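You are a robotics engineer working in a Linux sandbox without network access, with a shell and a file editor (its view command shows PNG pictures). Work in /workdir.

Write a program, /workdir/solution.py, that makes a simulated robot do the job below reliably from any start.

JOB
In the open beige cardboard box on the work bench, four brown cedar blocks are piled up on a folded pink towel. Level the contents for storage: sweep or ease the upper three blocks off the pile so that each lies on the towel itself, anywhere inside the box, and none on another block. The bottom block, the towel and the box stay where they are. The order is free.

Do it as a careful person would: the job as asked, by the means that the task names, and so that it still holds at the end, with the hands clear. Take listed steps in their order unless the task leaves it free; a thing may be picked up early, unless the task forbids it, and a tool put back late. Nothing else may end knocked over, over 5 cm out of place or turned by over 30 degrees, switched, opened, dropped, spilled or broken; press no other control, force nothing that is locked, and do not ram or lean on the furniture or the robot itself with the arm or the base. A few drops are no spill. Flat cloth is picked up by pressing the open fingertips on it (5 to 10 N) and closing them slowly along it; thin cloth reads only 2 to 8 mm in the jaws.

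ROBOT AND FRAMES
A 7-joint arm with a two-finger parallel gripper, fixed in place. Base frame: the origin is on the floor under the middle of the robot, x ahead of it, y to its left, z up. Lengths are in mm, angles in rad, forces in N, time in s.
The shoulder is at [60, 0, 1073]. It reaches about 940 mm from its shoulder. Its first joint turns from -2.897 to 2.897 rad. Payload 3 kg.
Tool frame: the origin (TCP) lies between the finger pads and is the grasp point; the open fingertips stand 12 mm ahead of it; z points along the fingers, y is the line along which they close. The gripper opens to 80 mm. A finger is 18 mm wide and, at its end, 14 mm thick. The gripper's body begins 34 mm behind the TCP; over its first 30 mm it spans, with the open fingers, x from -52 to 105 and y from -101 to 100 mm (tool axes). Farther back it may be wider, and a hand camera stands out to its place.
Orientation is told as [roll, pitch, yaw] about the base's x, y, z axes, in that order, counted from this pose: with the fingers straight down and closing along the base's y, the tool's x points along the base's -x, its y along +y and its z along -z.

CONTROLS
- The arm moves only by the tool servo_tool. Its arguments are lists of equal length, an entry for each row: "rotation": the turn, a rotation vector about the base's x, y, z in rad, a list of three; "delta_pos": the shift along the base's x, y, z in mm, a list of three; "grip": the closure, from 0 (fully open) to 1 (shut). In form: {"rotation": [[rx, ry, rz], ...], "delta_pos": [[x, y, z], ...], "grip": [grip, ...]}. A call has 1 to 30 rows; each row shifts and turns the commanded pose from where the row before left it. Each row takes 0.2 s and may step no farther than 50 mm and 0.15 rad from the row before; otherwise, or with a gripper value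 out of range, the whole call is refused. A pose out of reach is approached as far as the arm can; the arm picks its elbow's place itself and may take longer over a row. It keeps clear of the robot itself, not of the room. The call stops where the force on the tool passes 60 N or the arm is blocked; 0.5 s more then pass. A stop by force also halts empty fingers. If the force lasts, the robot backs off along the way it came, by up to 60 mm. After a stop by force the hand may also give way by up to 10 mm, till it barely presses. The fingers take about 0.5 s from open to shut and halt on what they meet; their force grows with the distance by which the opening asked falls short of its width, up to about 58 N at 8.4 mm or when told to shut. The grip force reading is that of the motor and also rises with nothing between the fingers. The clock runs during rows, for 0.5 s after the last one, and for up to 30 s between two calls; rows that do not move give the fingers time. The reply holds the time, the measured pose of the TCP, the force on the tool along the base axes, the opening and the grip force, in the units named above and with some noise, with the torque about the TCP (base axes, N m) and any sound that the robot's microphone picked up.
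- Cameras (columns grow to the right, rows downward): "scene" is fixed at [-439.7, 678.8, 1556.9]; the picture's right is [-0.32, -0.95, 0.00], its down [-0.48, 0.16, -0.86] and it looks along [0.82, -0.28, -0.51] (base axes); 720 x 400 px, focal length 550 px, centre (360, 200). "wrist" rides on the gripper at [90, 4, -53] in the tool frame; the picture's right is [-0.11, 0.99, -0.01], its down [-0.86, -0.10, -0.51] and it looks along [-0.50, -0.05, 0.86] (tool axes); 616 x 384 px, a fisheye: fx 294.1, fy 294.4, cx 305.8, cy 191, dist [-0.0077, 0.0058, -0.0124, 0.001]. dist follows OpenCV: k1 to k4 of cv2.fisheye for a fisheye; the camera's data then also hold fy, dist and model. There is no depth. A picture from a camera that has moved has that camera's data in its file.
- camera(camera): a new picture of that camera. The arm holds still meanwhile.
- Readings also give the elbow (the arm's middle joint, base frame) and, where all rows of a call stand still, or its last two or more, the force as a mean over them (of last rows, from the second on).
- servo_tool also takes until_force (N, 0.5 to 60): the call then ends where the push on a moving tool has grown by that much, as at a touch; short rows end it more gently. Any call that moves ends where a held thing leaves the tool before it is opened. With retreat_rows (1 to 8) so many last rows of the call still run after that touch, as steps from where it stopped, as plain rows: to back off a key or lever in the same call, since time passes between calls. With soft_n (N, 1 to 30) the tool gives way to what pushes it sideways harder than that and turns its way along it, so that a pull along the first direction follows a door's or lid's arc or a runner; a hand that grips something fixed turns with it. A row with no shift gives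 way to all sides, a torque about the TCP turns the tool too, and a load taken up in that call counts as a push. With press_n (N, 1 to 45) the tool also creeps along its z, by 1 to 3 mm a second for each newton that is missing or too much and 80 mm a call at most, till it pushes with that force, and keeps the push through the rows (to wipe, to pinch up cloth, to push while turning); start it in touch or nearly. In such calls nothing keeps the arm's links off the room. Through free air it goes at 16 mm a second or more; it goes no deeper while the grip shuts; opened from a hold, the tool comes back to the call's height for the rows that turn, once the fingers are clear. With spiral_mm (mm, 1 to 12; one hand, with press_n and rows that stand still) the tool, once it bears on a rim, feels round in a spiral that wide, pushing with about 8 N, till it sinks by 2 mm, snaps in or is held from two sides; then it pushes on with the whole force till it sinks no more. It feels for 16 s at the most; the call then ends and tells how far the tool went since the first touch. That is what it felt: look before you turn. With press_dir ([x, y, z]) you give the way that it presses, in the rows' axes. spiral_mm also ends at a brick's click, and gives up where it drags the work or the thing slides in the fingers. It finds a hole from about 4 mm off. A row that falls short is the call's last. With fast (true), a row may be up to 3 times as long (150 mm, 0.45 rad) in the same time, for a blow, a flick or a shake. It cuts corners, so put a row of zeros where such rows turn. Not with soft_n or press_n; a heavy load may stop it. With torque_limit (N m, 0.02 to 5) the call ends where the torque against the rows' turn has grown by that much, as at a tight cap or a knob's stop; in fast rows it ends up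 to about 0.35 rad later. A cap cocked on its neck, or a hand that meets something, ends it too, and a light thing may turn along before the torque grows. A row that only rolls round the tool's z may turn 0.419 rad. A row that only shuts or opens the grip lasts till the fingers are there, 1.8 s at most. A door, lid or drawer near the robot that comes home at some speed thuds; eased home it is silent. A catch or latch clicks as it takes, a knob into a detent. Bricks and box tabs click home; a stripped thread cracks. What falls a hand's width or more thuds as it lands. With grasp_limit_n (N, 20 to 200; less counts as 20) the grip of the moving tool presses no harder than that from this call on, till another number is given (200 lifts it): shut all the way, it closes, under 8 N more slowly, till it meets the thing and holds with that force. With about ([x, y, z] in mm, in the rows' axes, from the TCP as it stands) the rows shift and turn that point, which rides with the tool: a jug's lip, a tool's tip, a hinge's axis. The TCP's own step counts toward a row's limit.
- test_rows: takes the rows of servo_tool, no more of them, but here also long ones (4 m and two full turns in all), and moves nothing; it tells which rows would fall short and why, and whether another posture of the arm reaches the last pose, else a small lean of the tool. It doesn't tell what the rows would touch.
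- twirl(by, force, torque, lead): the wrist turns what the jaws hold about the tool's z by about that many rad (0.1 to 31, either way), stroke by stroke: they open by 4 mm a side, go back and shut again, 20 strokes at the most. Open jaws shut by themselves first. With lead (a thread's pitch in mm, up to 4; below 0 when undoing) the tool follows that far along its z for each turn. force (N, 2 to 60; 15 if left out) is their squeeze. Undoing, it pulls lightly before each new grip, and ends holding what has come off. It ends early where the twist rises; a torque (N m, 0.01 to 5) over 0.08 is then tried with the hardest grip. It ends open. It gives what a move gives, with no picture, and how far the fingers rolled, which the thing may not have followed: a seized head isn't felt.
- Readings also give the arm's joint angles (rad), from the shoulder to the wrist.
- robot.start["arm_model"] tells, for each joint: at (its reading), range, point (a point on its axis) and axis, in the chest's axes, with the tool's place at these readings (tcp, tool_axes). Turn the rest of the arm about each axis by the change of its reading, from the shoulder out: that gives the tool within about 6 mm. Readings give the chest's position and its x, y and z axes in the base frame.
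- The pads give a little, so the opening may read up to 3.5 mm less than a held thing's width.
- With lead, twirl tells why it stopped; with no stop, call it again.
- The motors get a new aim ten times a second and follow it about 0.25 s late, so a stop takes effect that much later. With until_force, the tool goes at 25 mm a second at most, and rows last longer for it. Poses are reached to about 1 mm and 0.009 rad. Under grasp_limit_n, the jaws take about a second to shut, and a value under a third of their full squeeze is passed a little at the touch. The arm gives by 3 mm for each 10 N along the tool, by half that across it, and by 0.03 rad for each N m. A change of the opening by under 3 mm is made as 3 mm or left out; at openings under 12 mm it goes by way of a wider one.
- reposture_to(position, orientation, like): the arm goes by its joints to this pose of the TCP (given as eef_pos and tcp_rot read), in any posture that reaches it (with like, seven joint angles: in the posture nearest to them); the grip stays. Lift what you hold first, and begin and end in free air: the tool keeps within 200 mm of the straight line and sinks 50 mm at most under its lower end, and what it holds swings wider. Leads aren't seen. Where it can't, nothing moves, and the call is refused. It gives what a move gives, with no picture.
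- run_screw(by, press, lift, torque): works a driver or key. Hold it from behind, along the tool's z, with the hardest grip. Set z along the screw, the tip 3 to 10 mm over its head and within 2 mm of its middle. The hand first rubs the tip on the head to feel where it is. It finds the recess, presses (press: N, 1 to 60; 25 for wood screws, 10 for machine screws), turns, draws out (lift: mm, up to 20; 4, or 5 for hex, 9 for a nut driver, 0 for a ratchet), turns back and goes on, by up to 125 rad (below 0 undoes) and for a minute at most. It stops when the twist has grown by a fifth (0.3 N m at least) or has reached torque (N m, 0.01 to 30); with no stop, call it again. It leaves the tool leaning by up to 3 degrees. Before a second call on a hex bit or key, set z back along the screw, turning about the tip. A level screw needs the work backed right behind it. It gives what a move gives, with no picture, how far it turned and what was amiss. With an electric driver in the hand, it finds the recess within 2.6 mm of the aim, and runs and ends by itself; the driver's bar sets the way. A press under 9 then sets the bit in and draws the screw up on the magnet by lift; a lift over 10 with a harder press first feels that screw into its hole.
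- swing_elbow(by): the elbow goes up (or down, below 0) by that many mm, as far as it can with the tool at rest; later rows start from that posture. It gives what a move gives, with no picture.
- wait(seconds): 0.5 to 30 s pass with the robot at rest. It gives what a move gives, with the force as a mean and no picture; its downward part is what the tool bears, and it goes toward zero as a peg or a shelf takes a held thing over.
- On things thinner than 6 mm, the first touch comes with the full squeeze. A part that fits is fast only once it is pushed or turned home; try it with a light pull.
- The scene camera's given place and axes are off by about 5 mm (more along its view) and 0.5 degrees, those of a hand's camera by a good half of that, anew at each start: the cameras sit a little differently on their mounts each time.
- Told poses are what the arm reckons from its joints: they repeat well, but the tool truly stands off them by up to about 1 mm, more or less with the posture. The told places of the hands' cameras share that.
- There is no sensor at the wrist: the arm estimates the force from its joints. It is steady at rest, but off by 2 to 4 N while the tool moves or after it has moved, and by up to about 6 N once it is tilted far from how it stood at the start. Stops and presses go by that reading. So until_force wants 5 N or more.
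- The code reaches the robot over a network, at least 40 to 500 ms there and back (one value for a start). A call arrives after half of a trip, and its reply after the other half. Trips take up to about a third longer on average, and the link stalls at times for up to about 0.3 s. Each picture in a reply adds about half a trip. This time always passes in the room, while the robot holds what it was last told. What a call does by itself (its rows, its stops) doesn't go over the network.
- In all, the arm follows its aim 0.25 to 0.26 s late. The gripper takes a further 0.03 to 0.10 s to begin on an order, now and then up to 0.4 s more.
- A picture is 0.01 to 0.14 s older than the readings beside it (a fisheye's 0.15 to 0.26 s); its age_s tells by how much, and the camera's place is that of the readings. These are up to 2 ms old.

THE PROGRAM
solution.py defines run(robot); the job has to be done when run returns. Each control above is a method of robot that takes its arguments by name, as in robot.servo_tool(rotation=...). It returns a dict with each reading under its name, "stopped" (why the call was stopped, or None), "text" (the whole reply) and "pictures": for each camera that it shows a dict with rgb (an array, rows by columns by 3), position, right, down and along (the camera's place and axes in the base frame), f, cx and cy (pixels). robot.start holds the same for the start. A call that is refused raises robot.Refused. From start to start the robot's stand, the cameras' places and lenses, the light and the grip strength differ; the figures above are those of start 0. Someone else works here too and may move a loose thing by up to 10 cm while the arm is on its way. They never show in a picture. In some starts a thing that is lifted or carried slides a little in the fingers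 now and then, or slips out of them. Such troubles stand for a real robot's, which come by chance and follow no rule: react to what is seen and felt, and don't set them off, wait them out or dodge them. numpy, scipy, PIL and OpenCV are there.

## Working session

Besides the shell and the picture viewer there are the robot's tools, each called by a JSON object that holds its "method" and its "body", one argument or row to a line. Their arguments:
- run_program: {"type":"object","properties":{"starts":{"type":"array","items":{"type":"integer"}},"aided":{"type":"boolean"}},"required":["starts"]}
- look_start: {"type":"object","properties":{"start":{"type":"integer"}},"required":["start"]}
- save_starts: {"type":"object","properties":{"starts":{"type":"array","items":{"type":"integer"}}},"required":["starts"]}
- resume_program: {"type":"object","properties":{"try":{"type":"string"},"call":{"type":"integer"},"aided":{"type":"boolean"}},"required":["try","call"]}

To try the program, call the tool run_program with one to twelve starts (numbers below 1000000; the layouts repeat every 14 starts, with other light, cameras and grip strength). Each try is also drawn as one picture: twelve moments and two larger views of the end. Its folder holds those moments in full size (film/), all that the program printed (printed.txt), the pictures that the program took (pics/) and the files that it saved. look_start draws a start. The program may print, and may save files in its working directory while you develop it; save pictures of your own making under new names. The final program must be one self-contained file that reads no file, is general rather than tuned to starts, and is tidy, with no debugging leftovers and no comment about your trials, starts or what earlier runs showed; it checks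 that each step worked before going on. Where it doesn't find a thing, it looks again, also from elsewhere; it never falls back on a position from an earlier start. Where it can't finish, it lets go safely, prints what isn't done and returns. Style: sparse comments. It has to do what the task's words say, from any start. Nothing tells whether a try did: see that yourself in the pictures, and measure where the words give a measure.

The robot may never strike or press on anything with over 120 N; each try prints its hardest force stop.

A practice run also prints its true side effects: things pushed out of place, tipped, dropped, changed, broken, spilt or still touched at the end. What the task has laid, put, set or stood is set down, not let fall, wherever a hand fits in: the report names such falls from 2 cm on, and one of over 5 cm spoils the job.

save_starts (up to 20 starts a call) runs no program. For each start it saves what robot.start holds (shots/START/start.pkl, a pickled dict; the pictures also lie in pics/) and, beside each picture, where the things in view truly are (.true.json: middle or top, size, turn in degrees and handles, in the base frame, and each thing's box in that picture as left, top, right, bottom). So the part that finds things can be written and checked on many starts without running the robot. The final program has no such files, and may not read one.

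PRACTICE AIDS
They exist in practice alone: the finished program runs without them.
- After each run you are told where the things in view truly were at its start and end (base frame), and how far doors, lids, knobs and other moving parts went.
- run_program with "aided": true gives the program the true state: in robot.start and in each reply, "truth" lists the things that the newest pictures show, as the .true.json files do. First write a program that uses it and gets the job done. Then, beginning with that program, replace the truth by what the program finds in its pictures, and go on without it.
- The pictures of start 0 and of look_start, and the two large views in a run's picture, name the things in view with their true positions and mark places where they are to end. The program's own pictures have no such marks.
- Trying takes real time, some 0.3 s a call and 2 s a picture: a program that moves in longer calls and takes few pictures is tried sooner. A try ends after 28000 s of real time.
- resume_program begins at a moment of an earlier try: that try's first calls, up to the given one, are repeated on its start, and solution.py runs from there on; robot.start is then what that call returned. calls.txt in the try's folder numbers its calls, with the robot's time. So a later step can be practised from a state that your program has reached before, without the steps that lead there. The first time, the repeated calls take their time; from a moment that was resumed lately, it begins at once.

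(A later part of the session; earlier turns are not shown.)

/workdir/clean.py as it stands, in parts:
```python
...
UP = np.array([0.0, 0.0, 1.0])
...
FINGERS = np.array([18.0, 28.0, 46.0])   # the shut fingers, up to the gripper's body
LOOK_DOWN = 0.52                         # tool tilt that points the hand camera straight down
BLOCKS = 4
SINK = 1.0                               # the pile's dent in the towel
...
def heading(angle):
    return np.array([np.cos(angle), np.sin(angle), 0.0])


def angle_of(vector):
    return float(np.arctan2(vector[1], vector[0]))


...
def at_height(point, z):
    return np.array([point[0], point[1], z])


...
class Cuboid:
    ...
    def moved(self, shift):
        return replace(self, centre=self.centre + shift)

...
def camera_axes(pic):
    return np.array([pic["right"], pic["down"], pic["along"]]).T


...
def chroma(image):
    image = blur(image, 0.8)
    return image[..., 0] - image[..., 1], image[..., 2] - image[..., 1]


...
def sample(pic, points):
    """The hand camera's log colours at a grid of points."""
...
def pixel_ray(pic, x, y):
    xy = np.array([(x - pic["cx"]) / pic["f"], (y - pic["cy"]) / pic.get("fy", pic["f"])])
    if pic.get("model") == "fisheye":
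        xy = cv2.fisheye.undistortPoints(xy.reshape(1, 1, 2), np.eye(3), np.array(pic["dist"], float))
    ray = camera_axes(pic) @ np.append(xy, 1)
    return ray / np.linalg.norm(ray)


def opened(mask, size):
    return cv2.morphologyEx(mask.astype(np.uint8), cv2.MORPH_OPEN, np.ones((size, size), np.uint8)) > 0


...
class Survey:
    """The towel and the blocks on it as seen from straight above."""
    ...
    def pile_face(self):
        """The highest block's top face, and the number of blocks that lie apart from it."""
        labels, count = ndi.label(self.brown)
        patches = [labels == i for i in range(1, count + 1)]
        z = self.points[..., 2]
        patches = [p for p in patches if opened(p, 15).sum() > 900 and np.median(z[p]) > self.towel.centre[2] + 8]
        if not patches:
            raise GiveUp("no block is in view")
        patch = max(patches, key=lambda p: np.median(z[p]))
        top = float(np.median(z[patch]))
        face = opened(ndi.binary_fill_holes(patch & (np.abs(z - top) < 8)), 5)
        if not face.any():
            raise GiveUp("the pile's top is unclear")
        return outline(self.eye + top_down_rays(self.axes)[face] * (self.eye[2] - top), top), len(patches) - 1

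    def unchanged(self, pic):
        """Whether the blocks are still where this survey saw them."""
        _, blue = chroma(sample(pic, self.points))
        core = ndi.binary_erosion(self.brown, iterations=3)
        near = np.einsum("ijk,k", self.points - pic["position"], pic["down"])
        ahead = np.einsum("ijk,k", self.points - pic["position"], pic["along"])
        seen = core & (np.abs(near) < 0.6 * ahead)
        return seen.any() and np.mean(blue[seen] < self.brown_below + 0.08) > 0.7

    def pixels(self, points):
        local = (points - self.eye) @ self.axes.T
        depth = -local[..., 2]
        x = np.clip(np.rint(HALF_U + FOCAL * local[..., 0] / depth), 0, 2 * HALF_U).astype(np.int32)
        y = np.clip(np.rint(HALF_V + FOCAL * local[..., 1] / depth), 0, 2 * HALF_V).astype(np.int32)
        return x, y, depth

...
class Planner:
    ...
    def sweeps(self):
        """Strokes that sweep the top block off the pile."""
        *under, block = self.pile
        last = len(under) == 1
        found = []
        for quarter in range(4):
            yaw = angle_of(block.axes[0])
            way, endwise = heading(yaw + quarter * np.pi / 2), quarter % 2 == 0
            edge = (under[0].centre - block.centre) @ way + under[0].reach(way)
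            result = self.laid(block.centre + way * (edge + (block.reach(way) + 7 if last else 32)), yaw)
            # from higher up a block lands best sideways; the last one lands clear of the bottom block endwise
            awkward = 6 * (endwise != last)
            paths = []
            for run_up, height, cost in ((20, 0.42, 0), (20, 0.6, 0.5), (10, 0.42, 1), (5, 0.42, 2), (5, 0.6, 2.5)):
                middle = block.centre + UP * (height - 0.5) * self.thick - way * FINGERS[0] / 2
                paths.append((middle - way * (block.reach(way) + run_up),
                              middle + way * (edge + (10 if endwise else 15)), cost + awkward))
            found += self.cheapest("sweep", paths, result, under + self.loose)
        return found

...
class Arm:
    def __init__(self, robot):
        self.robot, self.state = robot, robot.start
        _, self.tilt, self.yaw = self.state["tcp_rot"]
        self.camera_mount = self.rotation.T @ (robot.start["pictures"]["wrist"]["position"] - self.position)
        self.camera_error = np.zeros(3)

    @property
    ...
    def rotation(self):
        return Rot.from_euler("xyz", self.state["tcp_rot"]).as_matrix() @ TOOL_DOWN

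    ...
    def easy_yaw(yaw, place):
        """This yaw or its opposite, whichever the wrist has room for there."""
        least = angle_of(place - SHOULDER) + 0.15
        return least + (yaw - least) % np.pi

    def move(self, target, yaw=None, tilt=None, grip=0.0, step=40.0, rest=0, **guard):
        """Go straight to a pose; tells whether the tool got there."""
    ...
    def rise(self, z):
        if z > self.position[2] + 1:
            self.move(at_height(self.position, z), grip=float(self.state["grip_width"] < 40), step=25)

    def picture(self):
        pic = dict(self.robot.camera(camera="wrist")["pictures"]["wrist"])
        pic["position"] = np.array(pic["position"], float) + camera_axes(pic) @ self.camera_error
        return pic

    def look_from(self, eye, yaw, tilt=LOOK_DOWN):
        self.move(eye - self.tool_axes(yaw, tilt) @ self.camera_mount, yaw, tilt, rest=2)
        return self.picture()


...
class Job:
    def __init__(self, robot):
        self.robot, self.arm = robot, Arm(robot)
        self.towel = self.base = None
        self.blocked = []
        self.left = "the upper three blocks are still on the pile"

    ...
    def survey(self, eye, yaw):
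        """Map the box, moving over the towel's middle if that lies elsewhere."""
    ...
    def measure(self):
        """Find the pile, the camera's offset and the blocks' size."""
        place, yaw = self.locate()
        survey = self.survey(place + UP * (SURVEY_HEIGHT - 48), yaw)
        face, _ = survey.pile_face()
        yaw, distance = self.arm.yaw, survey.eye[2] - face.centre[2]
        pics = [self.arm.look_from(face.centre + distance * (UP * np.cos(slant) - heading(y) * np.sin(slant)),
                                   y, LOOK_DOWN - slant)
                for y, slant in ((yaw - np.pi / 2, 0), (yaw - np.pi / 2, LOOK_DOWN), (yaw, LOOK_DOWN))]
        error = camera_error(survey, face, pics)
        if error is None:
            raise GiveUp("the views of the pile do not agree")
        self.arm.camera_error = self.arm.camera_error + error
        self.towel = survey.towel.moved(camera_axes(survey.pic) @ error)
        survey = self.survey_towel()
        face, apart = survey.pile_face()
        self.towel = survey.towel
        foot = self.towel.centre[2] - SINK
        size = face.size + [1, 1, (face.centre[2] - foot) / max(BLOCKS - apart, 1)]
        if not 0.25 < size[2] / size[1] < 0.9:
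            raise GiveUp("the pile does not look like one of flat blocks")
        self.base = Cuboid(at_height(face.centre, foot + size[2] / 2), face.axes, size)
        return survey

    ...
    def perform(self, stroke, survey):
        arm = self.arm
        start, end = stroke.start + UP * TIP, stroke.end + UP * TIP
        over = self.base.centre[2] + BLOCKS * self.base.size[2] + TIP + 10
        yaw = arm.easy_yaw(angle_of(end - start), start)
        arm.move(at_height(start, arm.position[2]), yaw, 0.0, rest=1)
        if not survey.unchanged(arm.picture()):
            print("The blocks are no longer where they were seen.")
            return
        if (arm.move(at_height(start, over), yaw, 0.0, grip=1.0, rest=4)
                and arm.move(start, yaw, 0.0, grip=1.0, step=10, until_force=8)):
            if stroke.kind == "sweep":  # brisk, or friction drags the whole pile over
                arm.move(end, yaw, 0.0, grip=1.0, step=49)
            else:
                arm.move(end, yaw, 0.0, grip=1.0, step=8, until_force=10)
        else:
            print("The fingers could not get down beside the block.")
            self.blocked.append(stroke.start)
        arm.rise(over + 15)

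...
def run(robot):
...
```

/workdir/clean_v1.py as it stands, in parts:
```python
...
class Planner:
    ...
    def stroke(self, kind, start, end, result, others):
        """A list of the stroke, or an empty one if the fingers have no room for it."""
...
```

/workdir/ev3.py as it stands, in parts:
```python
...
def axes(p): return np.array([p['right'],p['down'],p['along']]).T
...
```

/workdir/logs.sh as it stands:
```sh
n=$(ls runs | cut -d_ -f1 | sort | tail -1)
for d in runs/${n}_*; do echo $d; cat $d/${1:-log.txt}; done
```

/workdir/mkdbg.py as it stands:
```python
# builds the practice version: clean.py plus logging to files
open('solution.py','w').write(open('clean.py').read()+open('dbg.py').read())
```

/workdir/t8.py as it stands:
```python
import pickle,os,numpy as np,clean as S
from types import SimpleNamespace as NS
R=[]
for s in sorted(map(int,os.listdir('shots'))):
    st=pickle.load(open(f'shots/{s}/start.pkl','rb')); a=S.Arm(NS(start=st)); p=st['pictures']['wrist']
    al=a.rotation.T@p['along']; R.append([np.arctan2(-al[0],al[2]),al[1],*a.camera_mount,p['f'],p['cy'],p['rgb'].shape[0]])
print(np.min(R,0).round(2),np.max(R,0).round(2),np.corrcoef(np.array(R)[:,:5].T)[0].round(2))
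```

```bash
cd /workdir && cp clean.py clean_v2.py && python3 - <<'EOF'
s=open('clean.py').read()
def rep(a,b):
    global s
    assert s.count(a)==1,a
    s=s.replace(a,b)
rep("LOOK_DOWN = 0.52                         # tool tilt that points the hand camera straight down\n","")
rep('''        self.camera_mount = self.rotation.T @ (robot.start["pictures"]["wrist"]["position"] - self.position)
        self.camera_error = np.zeros(3)
''','''        pic = robot.start["pictures"]["wrist"]
        self.camera_mount = self.rotation.T @ (pic["position"] - self.position)
        self.camera_error = np.zeros(3)
        # the tool's tilt at which the hand camera takes in the whole box below it
        upper_edge = self.rotation.T @ pixel_ray(pic, pic["cx"], 0)
        self.look_down = max(0.52, 0.58 + np.arctan2(-upper_edge[0], upper_edge[2]))
''')
rep('''    def look_from(self, eye, yaw, tilt=LOOK_DOWN):
''','''    def look_from(self, eye, yaw, slant=0.0):
        tilt = self.look_down - slant
''')
rep('''        pics = [self.arm.look_from(face.centre + distance * (UP * np.cos(slant) - heading(y) * np.sin(slant)),
                                   y, LOOK_DOWN - slant)
                for y, slant in ((yaw - np.pi / 2, 0), (yaw - np.pi / 2, LOOK_DOWN), (yaw, LOOK_DOWN))]
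''','''        pics = [self.arm.look_from(face.centre + distance * (UP * np.cos(slant) - heading(y) * np.sin(slant)), y, slant)
                for y, slant in ((yaw - np.pi / 2, 0), (yaw - np.pi / 2, 0.52), (yaw, 0.52))]
''')
rep('''        if not face.any():
''','''        if not opened(face, 21).any():
''')
rep("(10 if endwise else 15)","(11 if endwise else 15)")
rep("# brisk, or friction drags the whole pile over","# brisk, so that the pile has no time to lean on the soft towel")
open('clean.py','w').write(s)
EOF
cat > shove.py <<'EOF'
_per2=Job.perform; _n=[0]
def _q(job,s,v):
    _n[0]+=1
    if _n[0]==2:
        a=job.arm; t=job.towel; u=t.axes[0]*np.sign(t.axes[0,0]); yaw=a.easy_yaw(angle_of(u),t.centre)
        p=t.centre-u*(t.size[0]/2+50)
        a.move(at_height(p,t.centre[2]+140),yaw,0.0,grip=1.0); a.move(at_height(p,t.centre[2]+42),grip=1.0,step=15)
        a.move(at_height(p+u*110,t.centre[2]+42),grip=1.0,step=5); a.move(a.position-u*10,grip=1.0); a.rise(t.centre[2]+150)
        a.look_from(v.eye,yaw)
    _per2(job,s,v)
Job.perform=_q
EOF
python3 mkdbg.py && cat shove.py >> solution.py && python3 -m py_compile solution.py && python3 t8.py && awk 'length>120' clean.py
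```

```text
[ 5.100e-01 -7.000e-02  8.300e+01 -5.990e+00 -5.440e+01  2.819e+02
  1.805e+02  3.840e+02] [ 6.800e-01  7.000e-02  9.580e+01  5.820e+00 -4.850e+01  3.260e+02
  2.035e+02  3.840e+02] [1.   0.12 0.1  0.1  0.03]
```

{"method": "run_program", "body": {
  "starts": [108],
  "aided": true
}}

```text
start 108: the program ran to its end; ended at 200 s after 145 calls; force stops 0; side effects: carton was pushed out of place; cedar was pushed out of place; carton was to be left alone; picture: runs/017_start108/film.png
truly, at the start (base frame, mm): cedar block middle [432.0, 538.0, 788.0], turned -80.0 degrees; folded hand towel middle [432.0, 538.0, 711.0]; cedar block middle [432.0, 538.0, 773.0], turned -80.0 degrees; cedar block middle [432.0, 538.0, 758.0], turned -80.0 degrees
truly, at the end (base frame, mm): cedar block middle [453.0, 543.0, 744.0], turned -81.0 degrees; folded hand towel middle [523.0, 557.0, 711.0]; cedar block middle [596.0, 569.0, 744.0], turned -78.0 degrees; cedar block middle [516.0, 606.0, 743.0], turned -80.0 degrees; cedar block middle [522.0, 557.0, 744.0], turned -80.0 degrees; keepsake box middle [523.0, 557.0, 736.0], turned -79.0 degrees; sewing machine start key middle [538.0, 825.0, 851.0], slid to -0.0 (shut 0.0, open 2.0); presser foot lever middle [494.0, 850.0, 858.0], turned to 48.0 degrees (shut 0.0, open 50.0); spare bobbin middle [358.0, 678.0, 690.0], turned 25.0 degrees; sewing machine needle bar middle [541.0, 843.0, 834.0], slid to 0.0 (shut 0.0, open 22.0); thread spool middle [423.0, 791.0, 707.0], turned 27.0 degrees; sewing machine presser bar middle [541.0, 865.0, 793.0], slid to 11.2 (shut 0.0, open 12.0); sewing machine presser foot middle [542.0, 856.0, 756.0], slid to -0.0 (shut 0.0, open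 5.0); bobbin middle [634.0, 831.0, 746.0], turned -84.0 degrees; thread spool middle [330.0, 821.0, 707.0], turned 48.0 degrees; denim patch middle [772.0, 594.0, 686.0], its own corners [[709.0, 533.0, 685.0], [838.0, 542.0, 688.0], [835.0, 652.0, 685.0], [705.0, 643.0, 685.0]], 100% lying open
truly, parts that move: sewing machine start key slides from 0 (shut) to 2 (open) mm: -0 at the start, -0 to -0 on the way, -0 at the end; presser foot lever turns from 0 (shut) to 50 (open) degrees: 48 at the start, 48 to 48 on the way, 48 at the end; sewing machine needle bar slides from 0 (shut) to 22 (open) mm: 0 at the start, 0 to 0 on the way, 0 at the end; sewing machine presser bar slides from 0 (shut) to 12 (open) mm: 11.2 at the start, 11.2 to 11.2 on the way, 11.2 at the end; sewing machine presser foot slides from 0 (shut) to 5 (open) mm: -0 at the start, -0 to -0 on the way, -0 at the end; bobbin winder start key slides from 0 (shut) to 2 (open) mm: -0 at the start, -0 to -0 on the way, -0 at the end; sewing machine stitch dial turns from 0 (shut) to 120 (open) degrees: 0 at the start, 0 to 0 on the way, 0 at the end
3 block(s) still on the pile, 0 off it but not flat: sweep
2 block(s) still on the pile, 1 off it but not flat: sweep
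The fingers could not get down beside the block.
2 block(s) still on the pile, 1 off it but not flat: sweep
1 block(s) still on the pile, 2 off it but not flat: sweep
0 block(s) still on the pile, 2 off it but not flat: tip
0 block(s) still on the pile, 1 off it but not flat: tip
Done: all four blocks lie flat on the towel.
```

```bash
cd /workdir && bash logs.sh
```

```text
runs/017_start108
base [432.1 537.5 742.6] [44.6 31.8 15. ] err [-0.9  1.9  5.5] towel [208. 156.   0.]
 n4 (-0,1,43 t2) T (-0,1,45 t0)(-0,1,30 t0)(-0,1,15 t0)(-0,1,0 t0)
   sweep -168deg c1.5 -> (-48,-0,0 t0) n3 (-0,1,28 t1)(-42,-1,6 t85) T (-42,-1,9 t88)(-0,1,30 t1)(-0,1,15 t1)(-0,1,0 t1)
   sweep 8deg c1.7 -> (49,-1,0 t0) [short [ 0.3  0.1 17.4] stopped in row 4: the force on the tool changed by as much as was asked; the commanded pose now lies on the row's line, as far along as the tool got {'grip': 1.0, 'step': 10, 'until_force': 8} ]
 n3 (-0,0,25 t1)(-42,-3,4 t89) T (-42,-0,9 t88)(-2,1,30 t1)(-1,0,15 t1)(-1,0,0 t1)
   sweep 11deg c2.2 -> (48,0,0 t0) n2 (2,0,13 t2)(48,-1,6 t85)(-43,-2,5 t85) T (-43,-0,9 t88)(46,-0,9 t88)(2,1,15 t0)(-1,0,0 t0)
   sweep 101deg c2.7 -> (2,52,0 t0) n1 (-1,1,-2 t0)(1,52,-2 t1)(48,-1,6 t85)(-43,-0,6 t86) T (-43,-0,9 t89)(46,-0,9 t89)(1,51,0 t1)(-2,1,1 t1)
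   tip -171deg c1.2 -> (-71,0,-2 t0) n1 (-0,2,-2 t2)(1,52,-2 t3)(-72,1,-1 t4)(48,-1,6 t86) T (-72,0,1 t180)(46,-0,9 t89)(1,51,0 t1)(-2,1,1 t1)
   tip 11deg c1.4 -> (76,-0,-2 t0) n1 (-1,1,-2 t2)(75,0,-1 t4)(1,52,-2 t3)(-72,1,-3 t2) T (-72,0,1 t180)(73,-0,1 t180)(1,51,0 t1)(-2,1,1 t1)
```

```bash
cd /workdir && python3 - <<'EOF'
s=open('clean.py').read()
a=s.index('    def unchanged(self, pic):'); b=s.index('    def pixels(self, points):')
s=s[:a]+'''    def likeness(self, pic):
        """The lesser of the shares of the blocks and of the towel that a later picture shows in place."""
        _, blue = chroma(sample(pic, self.points))
        local = (self.points - pic["position"]) @ camera_axes(pic)
        seen = np.abs(local[..., 1]) < 0.58 * local[..., 2]
        parts = ((self.brown, blue < self.brown_below + 0.08), (self.bare, blue > self.brown_below))
        return min(np.mean(np.append(same[seen & ndi.binary_erosion(part, iterations=3)], 0)) for part, same in parts)

'''+s[b:]
s=s.replace("if not survey.unchanged(arm.picture()):","if survey.likeness(arm.picture()) < 0.7:")
open('clean.py','w').write(s)
EOF
cat > t9.py <<'EOF'
import pickle,sys,glob,json,re,numpy as np,clean as S,cv2
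from scipy import ndimage as ndi
from multiprocessing import Pool
def one(run):
    D=pickle.load(open(f'{run}/surveys.pkl','rb')); F=sorted(glob.glob(run+'/pics/*wrist.png')); I=[cv2.imread(f)[...,::-1] for f in F]
    err=np.array(re.findall(r'err \[(.*?)\]',open(run+'/log.txt').read())[0].split(),float)
    o=run[-3:]
    for d in D[1:-1]:
        k=[i for i,im in enumerate(I) if np.array_equal(im,d[0][0]['rgb'])][0]+1
        j=json.load(open(F[k][:-3]+'json')); p=dict(d[0][0]); p.update({x:np.array(j[x]) for x in('position','right','down','along')},rgb=I[k]); p['position']=p['position']+S.camera_axes(p)@err
        if p['along'][2]<-0.93: continue
        v=S.Survey(*d); _,blue=S.chroma(S.sample(p,v.points)); l=(v.points-p['position'])@S.camera_axes(p); seen=np.abs(l[...,1])<0.58*l[...,2]
        sh=[v.likeness(dict(p,position=p['position']+S.heading(a)*r)) for r in (25,50,75,100) for a in np.arange(8)*np.pi/4]
        o+=f" {v.likeness(p):.2f}/{max(sh):.2f}"
    return o
with Pool(2) as p: print('\n'.join(p.map(one,sorted(glob.glob('runs/016_*'))+['runs/017_start108'])))
EOF
OMP_NUM_THREADS=1 python3 t9.py 2>&1 | tail -15
```

```text
100 0.78/0.77 0.91/0.74 0.78/0.70 0.83/0.63 0.94/0.70
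101 0.71/0.72 0.91/0.74 0.74/0.65 0.90/0.66 0.89/0.69
102 0.73/0.75 0.77/0.66 0.90/0.74 0.89/0.68 1.00/0.90
103 0.75/0.72 0.90/0.66 0.94/0.71 0.98/0.65 0.93/0.63
104 0.70/0.67 0.91/0.73 0.87/0.66 0.90/0.64 0.89/0.68
105 0.69/0.69 0.87/0.66 0.75/0.63 0.88/0.65 0.88/0.71
106 0.70/0.70 0.89/0.70 0.85/0.71 0.91/0.71 0.87/0.67
107 0.71/0.69 0.90/0.75 0.82/0.65 0.88/0.64 0.85/0.64
108 0.78/0.76 0.93/0.75 0.90/0.66 0.94/0.75 0.90/0.66
109 0.75/0.75 0.93/0.74 0.92/0.83 0.90/0.71 0.88/0.72 0.94/0.68
110 0.75/0.70 0.93/0.65 0.77/0.64 0.91/0.68 0.91/0.64
111 0.70/0.67 0.88/0.68 0.80/0.68 0.88/0.67 0.86/0.69
108 0.77/0.76 0.88/0.72 0.89/0.66 0.94/0.72 0.89/0.65
```

```bash
cd /workdir && python3 - <<'EOF'
s=open('clean.py').read()
a=s.index('    def likeness(self, pic):'); b=s.index('    def pixels(self, points):')
s=s[:a]+'''    def likeness(self, pic):
        """The lesser of the shares of the blocks and of the towel that a later picture shows in place."""
        _, blue = chroma(sample(pic, self.points))
        rays = self.points - pic["position"]
        seen = np.abs(rays @ pic["down"]) < 0.58 * (rays @ pic["along"])
        heights = self.points[self.brown][:, 2:] - self.towel.centre[2]
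        feet = self.points[self.brown] - UP * heights
        behind = self.points[self.brown] - rays[self.brown] * heights / rays[self.brown][:, 2:]
        x, y, _ = self.pixels(np.linspace(feet, behind, 8))
        unhidden = self.bare.copy()
        unhidden[y, x] = False
        parts = ((self.brown, blue < self.brown_below + 0.08), (unhidden, blue > self.brown_below))
        return min(np.mean(np.append(same[seen & ndi.binary_erosion(part, iterations=3)], 0)) for part, same in parts)

'''+s[b:]
open('clean.py','w').write(s)
EOF
OMP_NUM_THREADS=1 python3 t9.py 2>&1 | tail -15
```

```text
100 0.98/0.90 1.00/0.74 0.87/0.75 0.95/0.63 0.99/0.72
101 0.95/0.94 1.00/0.82 0.87/0.79 0.98/0.65 0.95/0.71
102 0.96/0.94 0.89/0.77 0.96/0.77 0.98/0.73 1.00/0.90
103 0.97/0.85 0.92/0.66 0.96/0.71 1.00/0.65 0.98/0.70
104 0.93/0.85 0.95/0.76 0.93/0.73 0.96/0.67 0.96/0.68
105 0.96/0.94 0.97/0.72 0.90/0.77 0.98/0.65 0.96/0.76
106 0.93/0.92 0.98/0.78 0.90/0.71 0.98/0.70 0.94/0.67
107 0.95/0.89 0.98/0.82 0.88/0.76 0.96/0.63 0.93/0.65
108 0.94/0.86 0.99/0.80 0.93/0.67 0.99/0.77 0.98/0.66
109 0.98/0.92 1.00/0.78 1.00/0.83 0.95/0.74 0.96/0.78 0.98/0.68
110 0.99/0.86 1.00/0.69 0.87/0.74 0.99/0.68 0.98/0.66
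111 0.94/0.85 0.97/0.73 0.91/0.74 0.97/0.64 0.95/0.69
108 0.96/0.87 0.99/0.79 0.91/0.67 0.99/0.73 0.96/0.65
```

```bash
cd /workdir && python3 - <<'EOF'
s=open('clean.py').read()
def rep(a,b):
    global s
    assert s.count(a)==1,a
    s=s.replace(a,b)
rep('''        if survey.likeness(arm.picture()) < 0.7:
            print("The blocks are no longer where they were seen.")
            return
''','''        confirmed = any(np.linalg.norm(stroke.start - p) < 5 for p in self.put_off)
        if survey.likeness(arm.picture()) < (0.55 if confirmed else 0.8):
            print("The blocks seem to have been moved.")
            self.put_off.append(stroke.start)
            return
''')
rep("        self.blocked = []\n","        self.blocked, self.put_off = [], []\n")
open('clean.py','w').write(s)
EOF
python3 -m py_compile clean.py; python3 -m pyflakes clean.py 2>&1 | head; awk 'length>120' clean.py; sed -n '/^class Job/,$p' clean.py
```

```text
python3.13: No module named pyflakes
class Job:
    def __init__(self, robot):
        self.robot, self.arm = robot, Arm(robot)
        self.towel = self.base = None
        self.blocked, self.put_off = [], []
        self.left = "the upper three blocks are still on the pile"

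    def vantage_points(self, height):
        """Places to look down from: over what the scene camera suggests, then all along the bench."""
        hand = np.array(self.robot.start["eef_pos"])
        ahead = angle_of(hand - SHOULDER)
        pic = self.robot.camera(camera="scene")["pictures"]["scene"]
        hints = [at_height(pic["position"] + ray * (hand[2] - 200 - pic["position"][2]) / ray[2] - SHOULDER, 0)
                 for ray in spot_piles(pic) if ray[2] < -0.1]
        places = [(angle_of(hint), np.linalg.norm(hint)) for hint in hints]
        places = [(way, out) for way, out in places if abs(way - ahead) < 1.2 and 300 < out < 900][:2]
        places += [(ahead + turn, 580) for turn in (0, 0.5, -0.5, 1, -1)]
        return [at_height(SHOULDER, height) + heading(way) * np.clip(out, 500, 680) for way, out in places]

    def locate(self):
        """The rough place of the blocks, from two views high over the bench."""
        height = max(SHOULDER[2] + 260, self.robot.start["eef_pos"][2] + 150)
        self.arm.rise(height - 90)
        for eye in self.vantage_points(height):
            yaw = angle_of(eye - SHOULDER) + 2.3
            sights = []
            for place in (eye, eye - heading(angle_of(eye - SHOULDER)) * 90):
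                pic = self.arm.look_from(place, yaw)
                rays = spot_piles(pic)
                if not rays:
                    break
                sights.append([(pic["position"], ray) for ray in rays[:2]])
            else:
                for pair in itertools.product(*sights):
                    point, miss = triangulate(pair)
                    if miss < 8 and 200 < height - point[2] < 800 and np.linalg.norm((point - eye)[:2]) < 350:
                        return point, yaw
        raise GiveUp("the box was not found")

    def survey(self, eye, yaw):
        """Map the box, moving over the towel's middle if that lies elsewhere."""
        for _ in range(4):
            ring = [self.arm.look_from(eye + heading(yaw + k * np.pi / 2) * BASELINE, yaw) for k in range(4)]
            survey = Survey([self.arm.look_from(eye, yaw)] + ring, yaw)
            better = survey.towel.centre + UP * SURVEY_HEIGHT
            lengthwise = self.arm.easy_yaw(angle_of(survey.towel.axes[0]), better)
            if np.linalg.norm(better - eye) < 28 and abs(np.sin(lengthwise - yaw)) < 0.3:
                return survey
            eye, yaw = at_height(better, max(better[2], eye[2] - 25)), lengthwise
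        raise GiveUp("the towel could not be mapped")

    def measure(self):
        """Find the pile, the camera's offset and the blocks' size."""
        place, yaw = self.locate()
        survey = self.survey(place + UP * (SURVEY_HEIGHT - 48), yaw)
        face, _ = survey.pile_face()
        yaw, distance = self.arm.yaw, survey.eye[2] - face.centre[2]
        pics = [self.arm.look_from(face.centre + distance * (UP * np.cos(slant) - heading(y) * np.sin(slant)), y, slant)
                for y, slant in ((yaw - np.pi / 2, 0), (yaw - np.pi / 2, 0.52), (yaw, 0.52))]
        error = camera_error(survey, face, pics)
        if error is None:
            raise GiveUp("the views of the pile do not agree")
        self.arm.camera_error = self.arm.camera_error + error
        self.towel = survey.towel.moved(camera_axes(survey.pic) @ error)
        survey = self.survey_towel()
        face, apart = survey.pile_face()
        self.towel = survey.towel
        foot = self.towel.centre[2] - SINK
        size = face.size + [1, 1, (face.centre[2] - foot) / max(BLOCKS - apart, 1)]
        if not 0.25 < size[2] / size[1] < 0.9:
            raise GiveUp("the pile does not look like one of flat blocks")
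        self.base = Cuboid(at_height(face.centre, foot + size[2] / 2), face.axes, size)
        return survey

    def survey_towel(self, aside=0.0):
        eye = self.towel.centre + UP * SURVEY_HEIGHT + self.towel.axes[0] * aside
        return self.survey(eye, self.arm.easy_yaw(angle_of(self.towel.axes[0]), eye))

    def follow_box(self, towel):
        """Carry the bottom block's place along if the box has been moved."""
        shift = at_height(towel.centre - self.towel.centre, 0)
        turn = (angle_of(towel.axes[0]) - angle_of(self.towel.axes[0]) + np.pi / 2) % np.pi - np.pi / 2
        if np.linalg.norm(shift) > 6 or abs(turn) > 0.08:
            self.base, self.towel = (replace(c.moved(shift), axes=c.axes @ level_axes(turn))
                                     for c in (self.base, self.towel))

    def observe(self):
        """A survey and the blocks in it; after a failure it looks again from elsewhere."""
        for attempt, aside in enumerate((0.0, 15.0, -15.0, 0.0)):
            try:
                if self.base is None:
                    survey = self.measure()
                elif attempt < 3:
                    survey = self.survey_towel(aside)
                else:
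                    place, yaw = self.locate()
                    survey = self.survey(at_height(place, self.towel.centre[2] + SURVEY_HEIGHT), yaw)
                self.follow_box(survey.towel)
                return survey, *Fitter(survey, self.base).blocks()
            except GiveUp as error:
                reason = error
                print(f"Looking again: {reason}.")
        raise reason

    def perform(self, stroke, survey):
        arm = self.arm
        start, end = stroke.start + UP * TIP, stroke.end + UP * TIP
        over = self.base.centre[2] + BLOCKS * self.base.size[2] + TIP + 10
        yaw = arm.easy_yaw(angle_of(end - start), start)
        arm.move(at_height(start, arm.position[2]), yaw, 0.0, rest=1)
        confirmed = any(np.linalg.norm(stroke.start - p) < 5 for p in self.put_off)
        if survey.likeness(arm.picture()) < (0.55 if confirmed else 0.8):
            print("The blocks seem to have been moved.")
            self.put_off.append(stroke.start)
            return
        if (arm.move(at_height(start, over), yaw, 0.0, grip=1.0, rest=4)
                and arm.move(start, yaw, 0.0, grip=1.0, step=10, until_force=8)):
            if stroke.kind == "sweep":  # brisk, so that the pile has no time to lean on the soft towel
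                arm.move(end, yaw, 0.0, grip=1.0, step=49)
            else:
                arm.move(end, yaw, 0.0, grip=1.0, step=8, until_force=10)
        else:
            print("The fingers could not get down beside the block.")
            self.blocked.append(stroke.start)
        arm.rise(over + 15)

    def level(self):
        for strokes_left in range(16, -1, -1):
            survey, pile, loose = self.observe()
            planner = Planner(self.towel, pile, loose, self.blocked)
            if len(pile) == 1 and not planner.upright:
                return
            self.left = f"{len(pile) - 1} block(s) still on the pile, {len(planner.upright)} off it but not flat"
            stroke = planner.best()
            if stroke is None:
                raise GiveUp("there is no room for another stroke")
            if strokes_left:
                print(f"{self.left}: {stroke.kind}")
                self.perform(stroke, survey)
        raise GiveUp("the strokes did not bring the blocks down")

    def withdraw(self):
        if self.towel is not None:
            self.arm.rise(self.towel.centre[2] + SURVEY_HEIGHT)


def run(robot):
    job = Job(robot)
    try:
        job.level()
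        print("Done: all four blocks lie flat on the towel.")
    except (GiveUp, robot.Refused) as reason:
        print(f"Not done: {job.left} ({reason}).")
    job.withdraw()
```

```bash
cd /workdir && cp clean.py solution.py && grep -nE "open\(|pickle|truth|import" solution.py
```

```text
7:import heapq
8:import itertools
9:from dataclasses import dataclass, replace
11:import cv2
12:import numpy as np
13:from scipy import ndimage as ndi
14:from scipy.spatial.transform import Rotation as Rot
```

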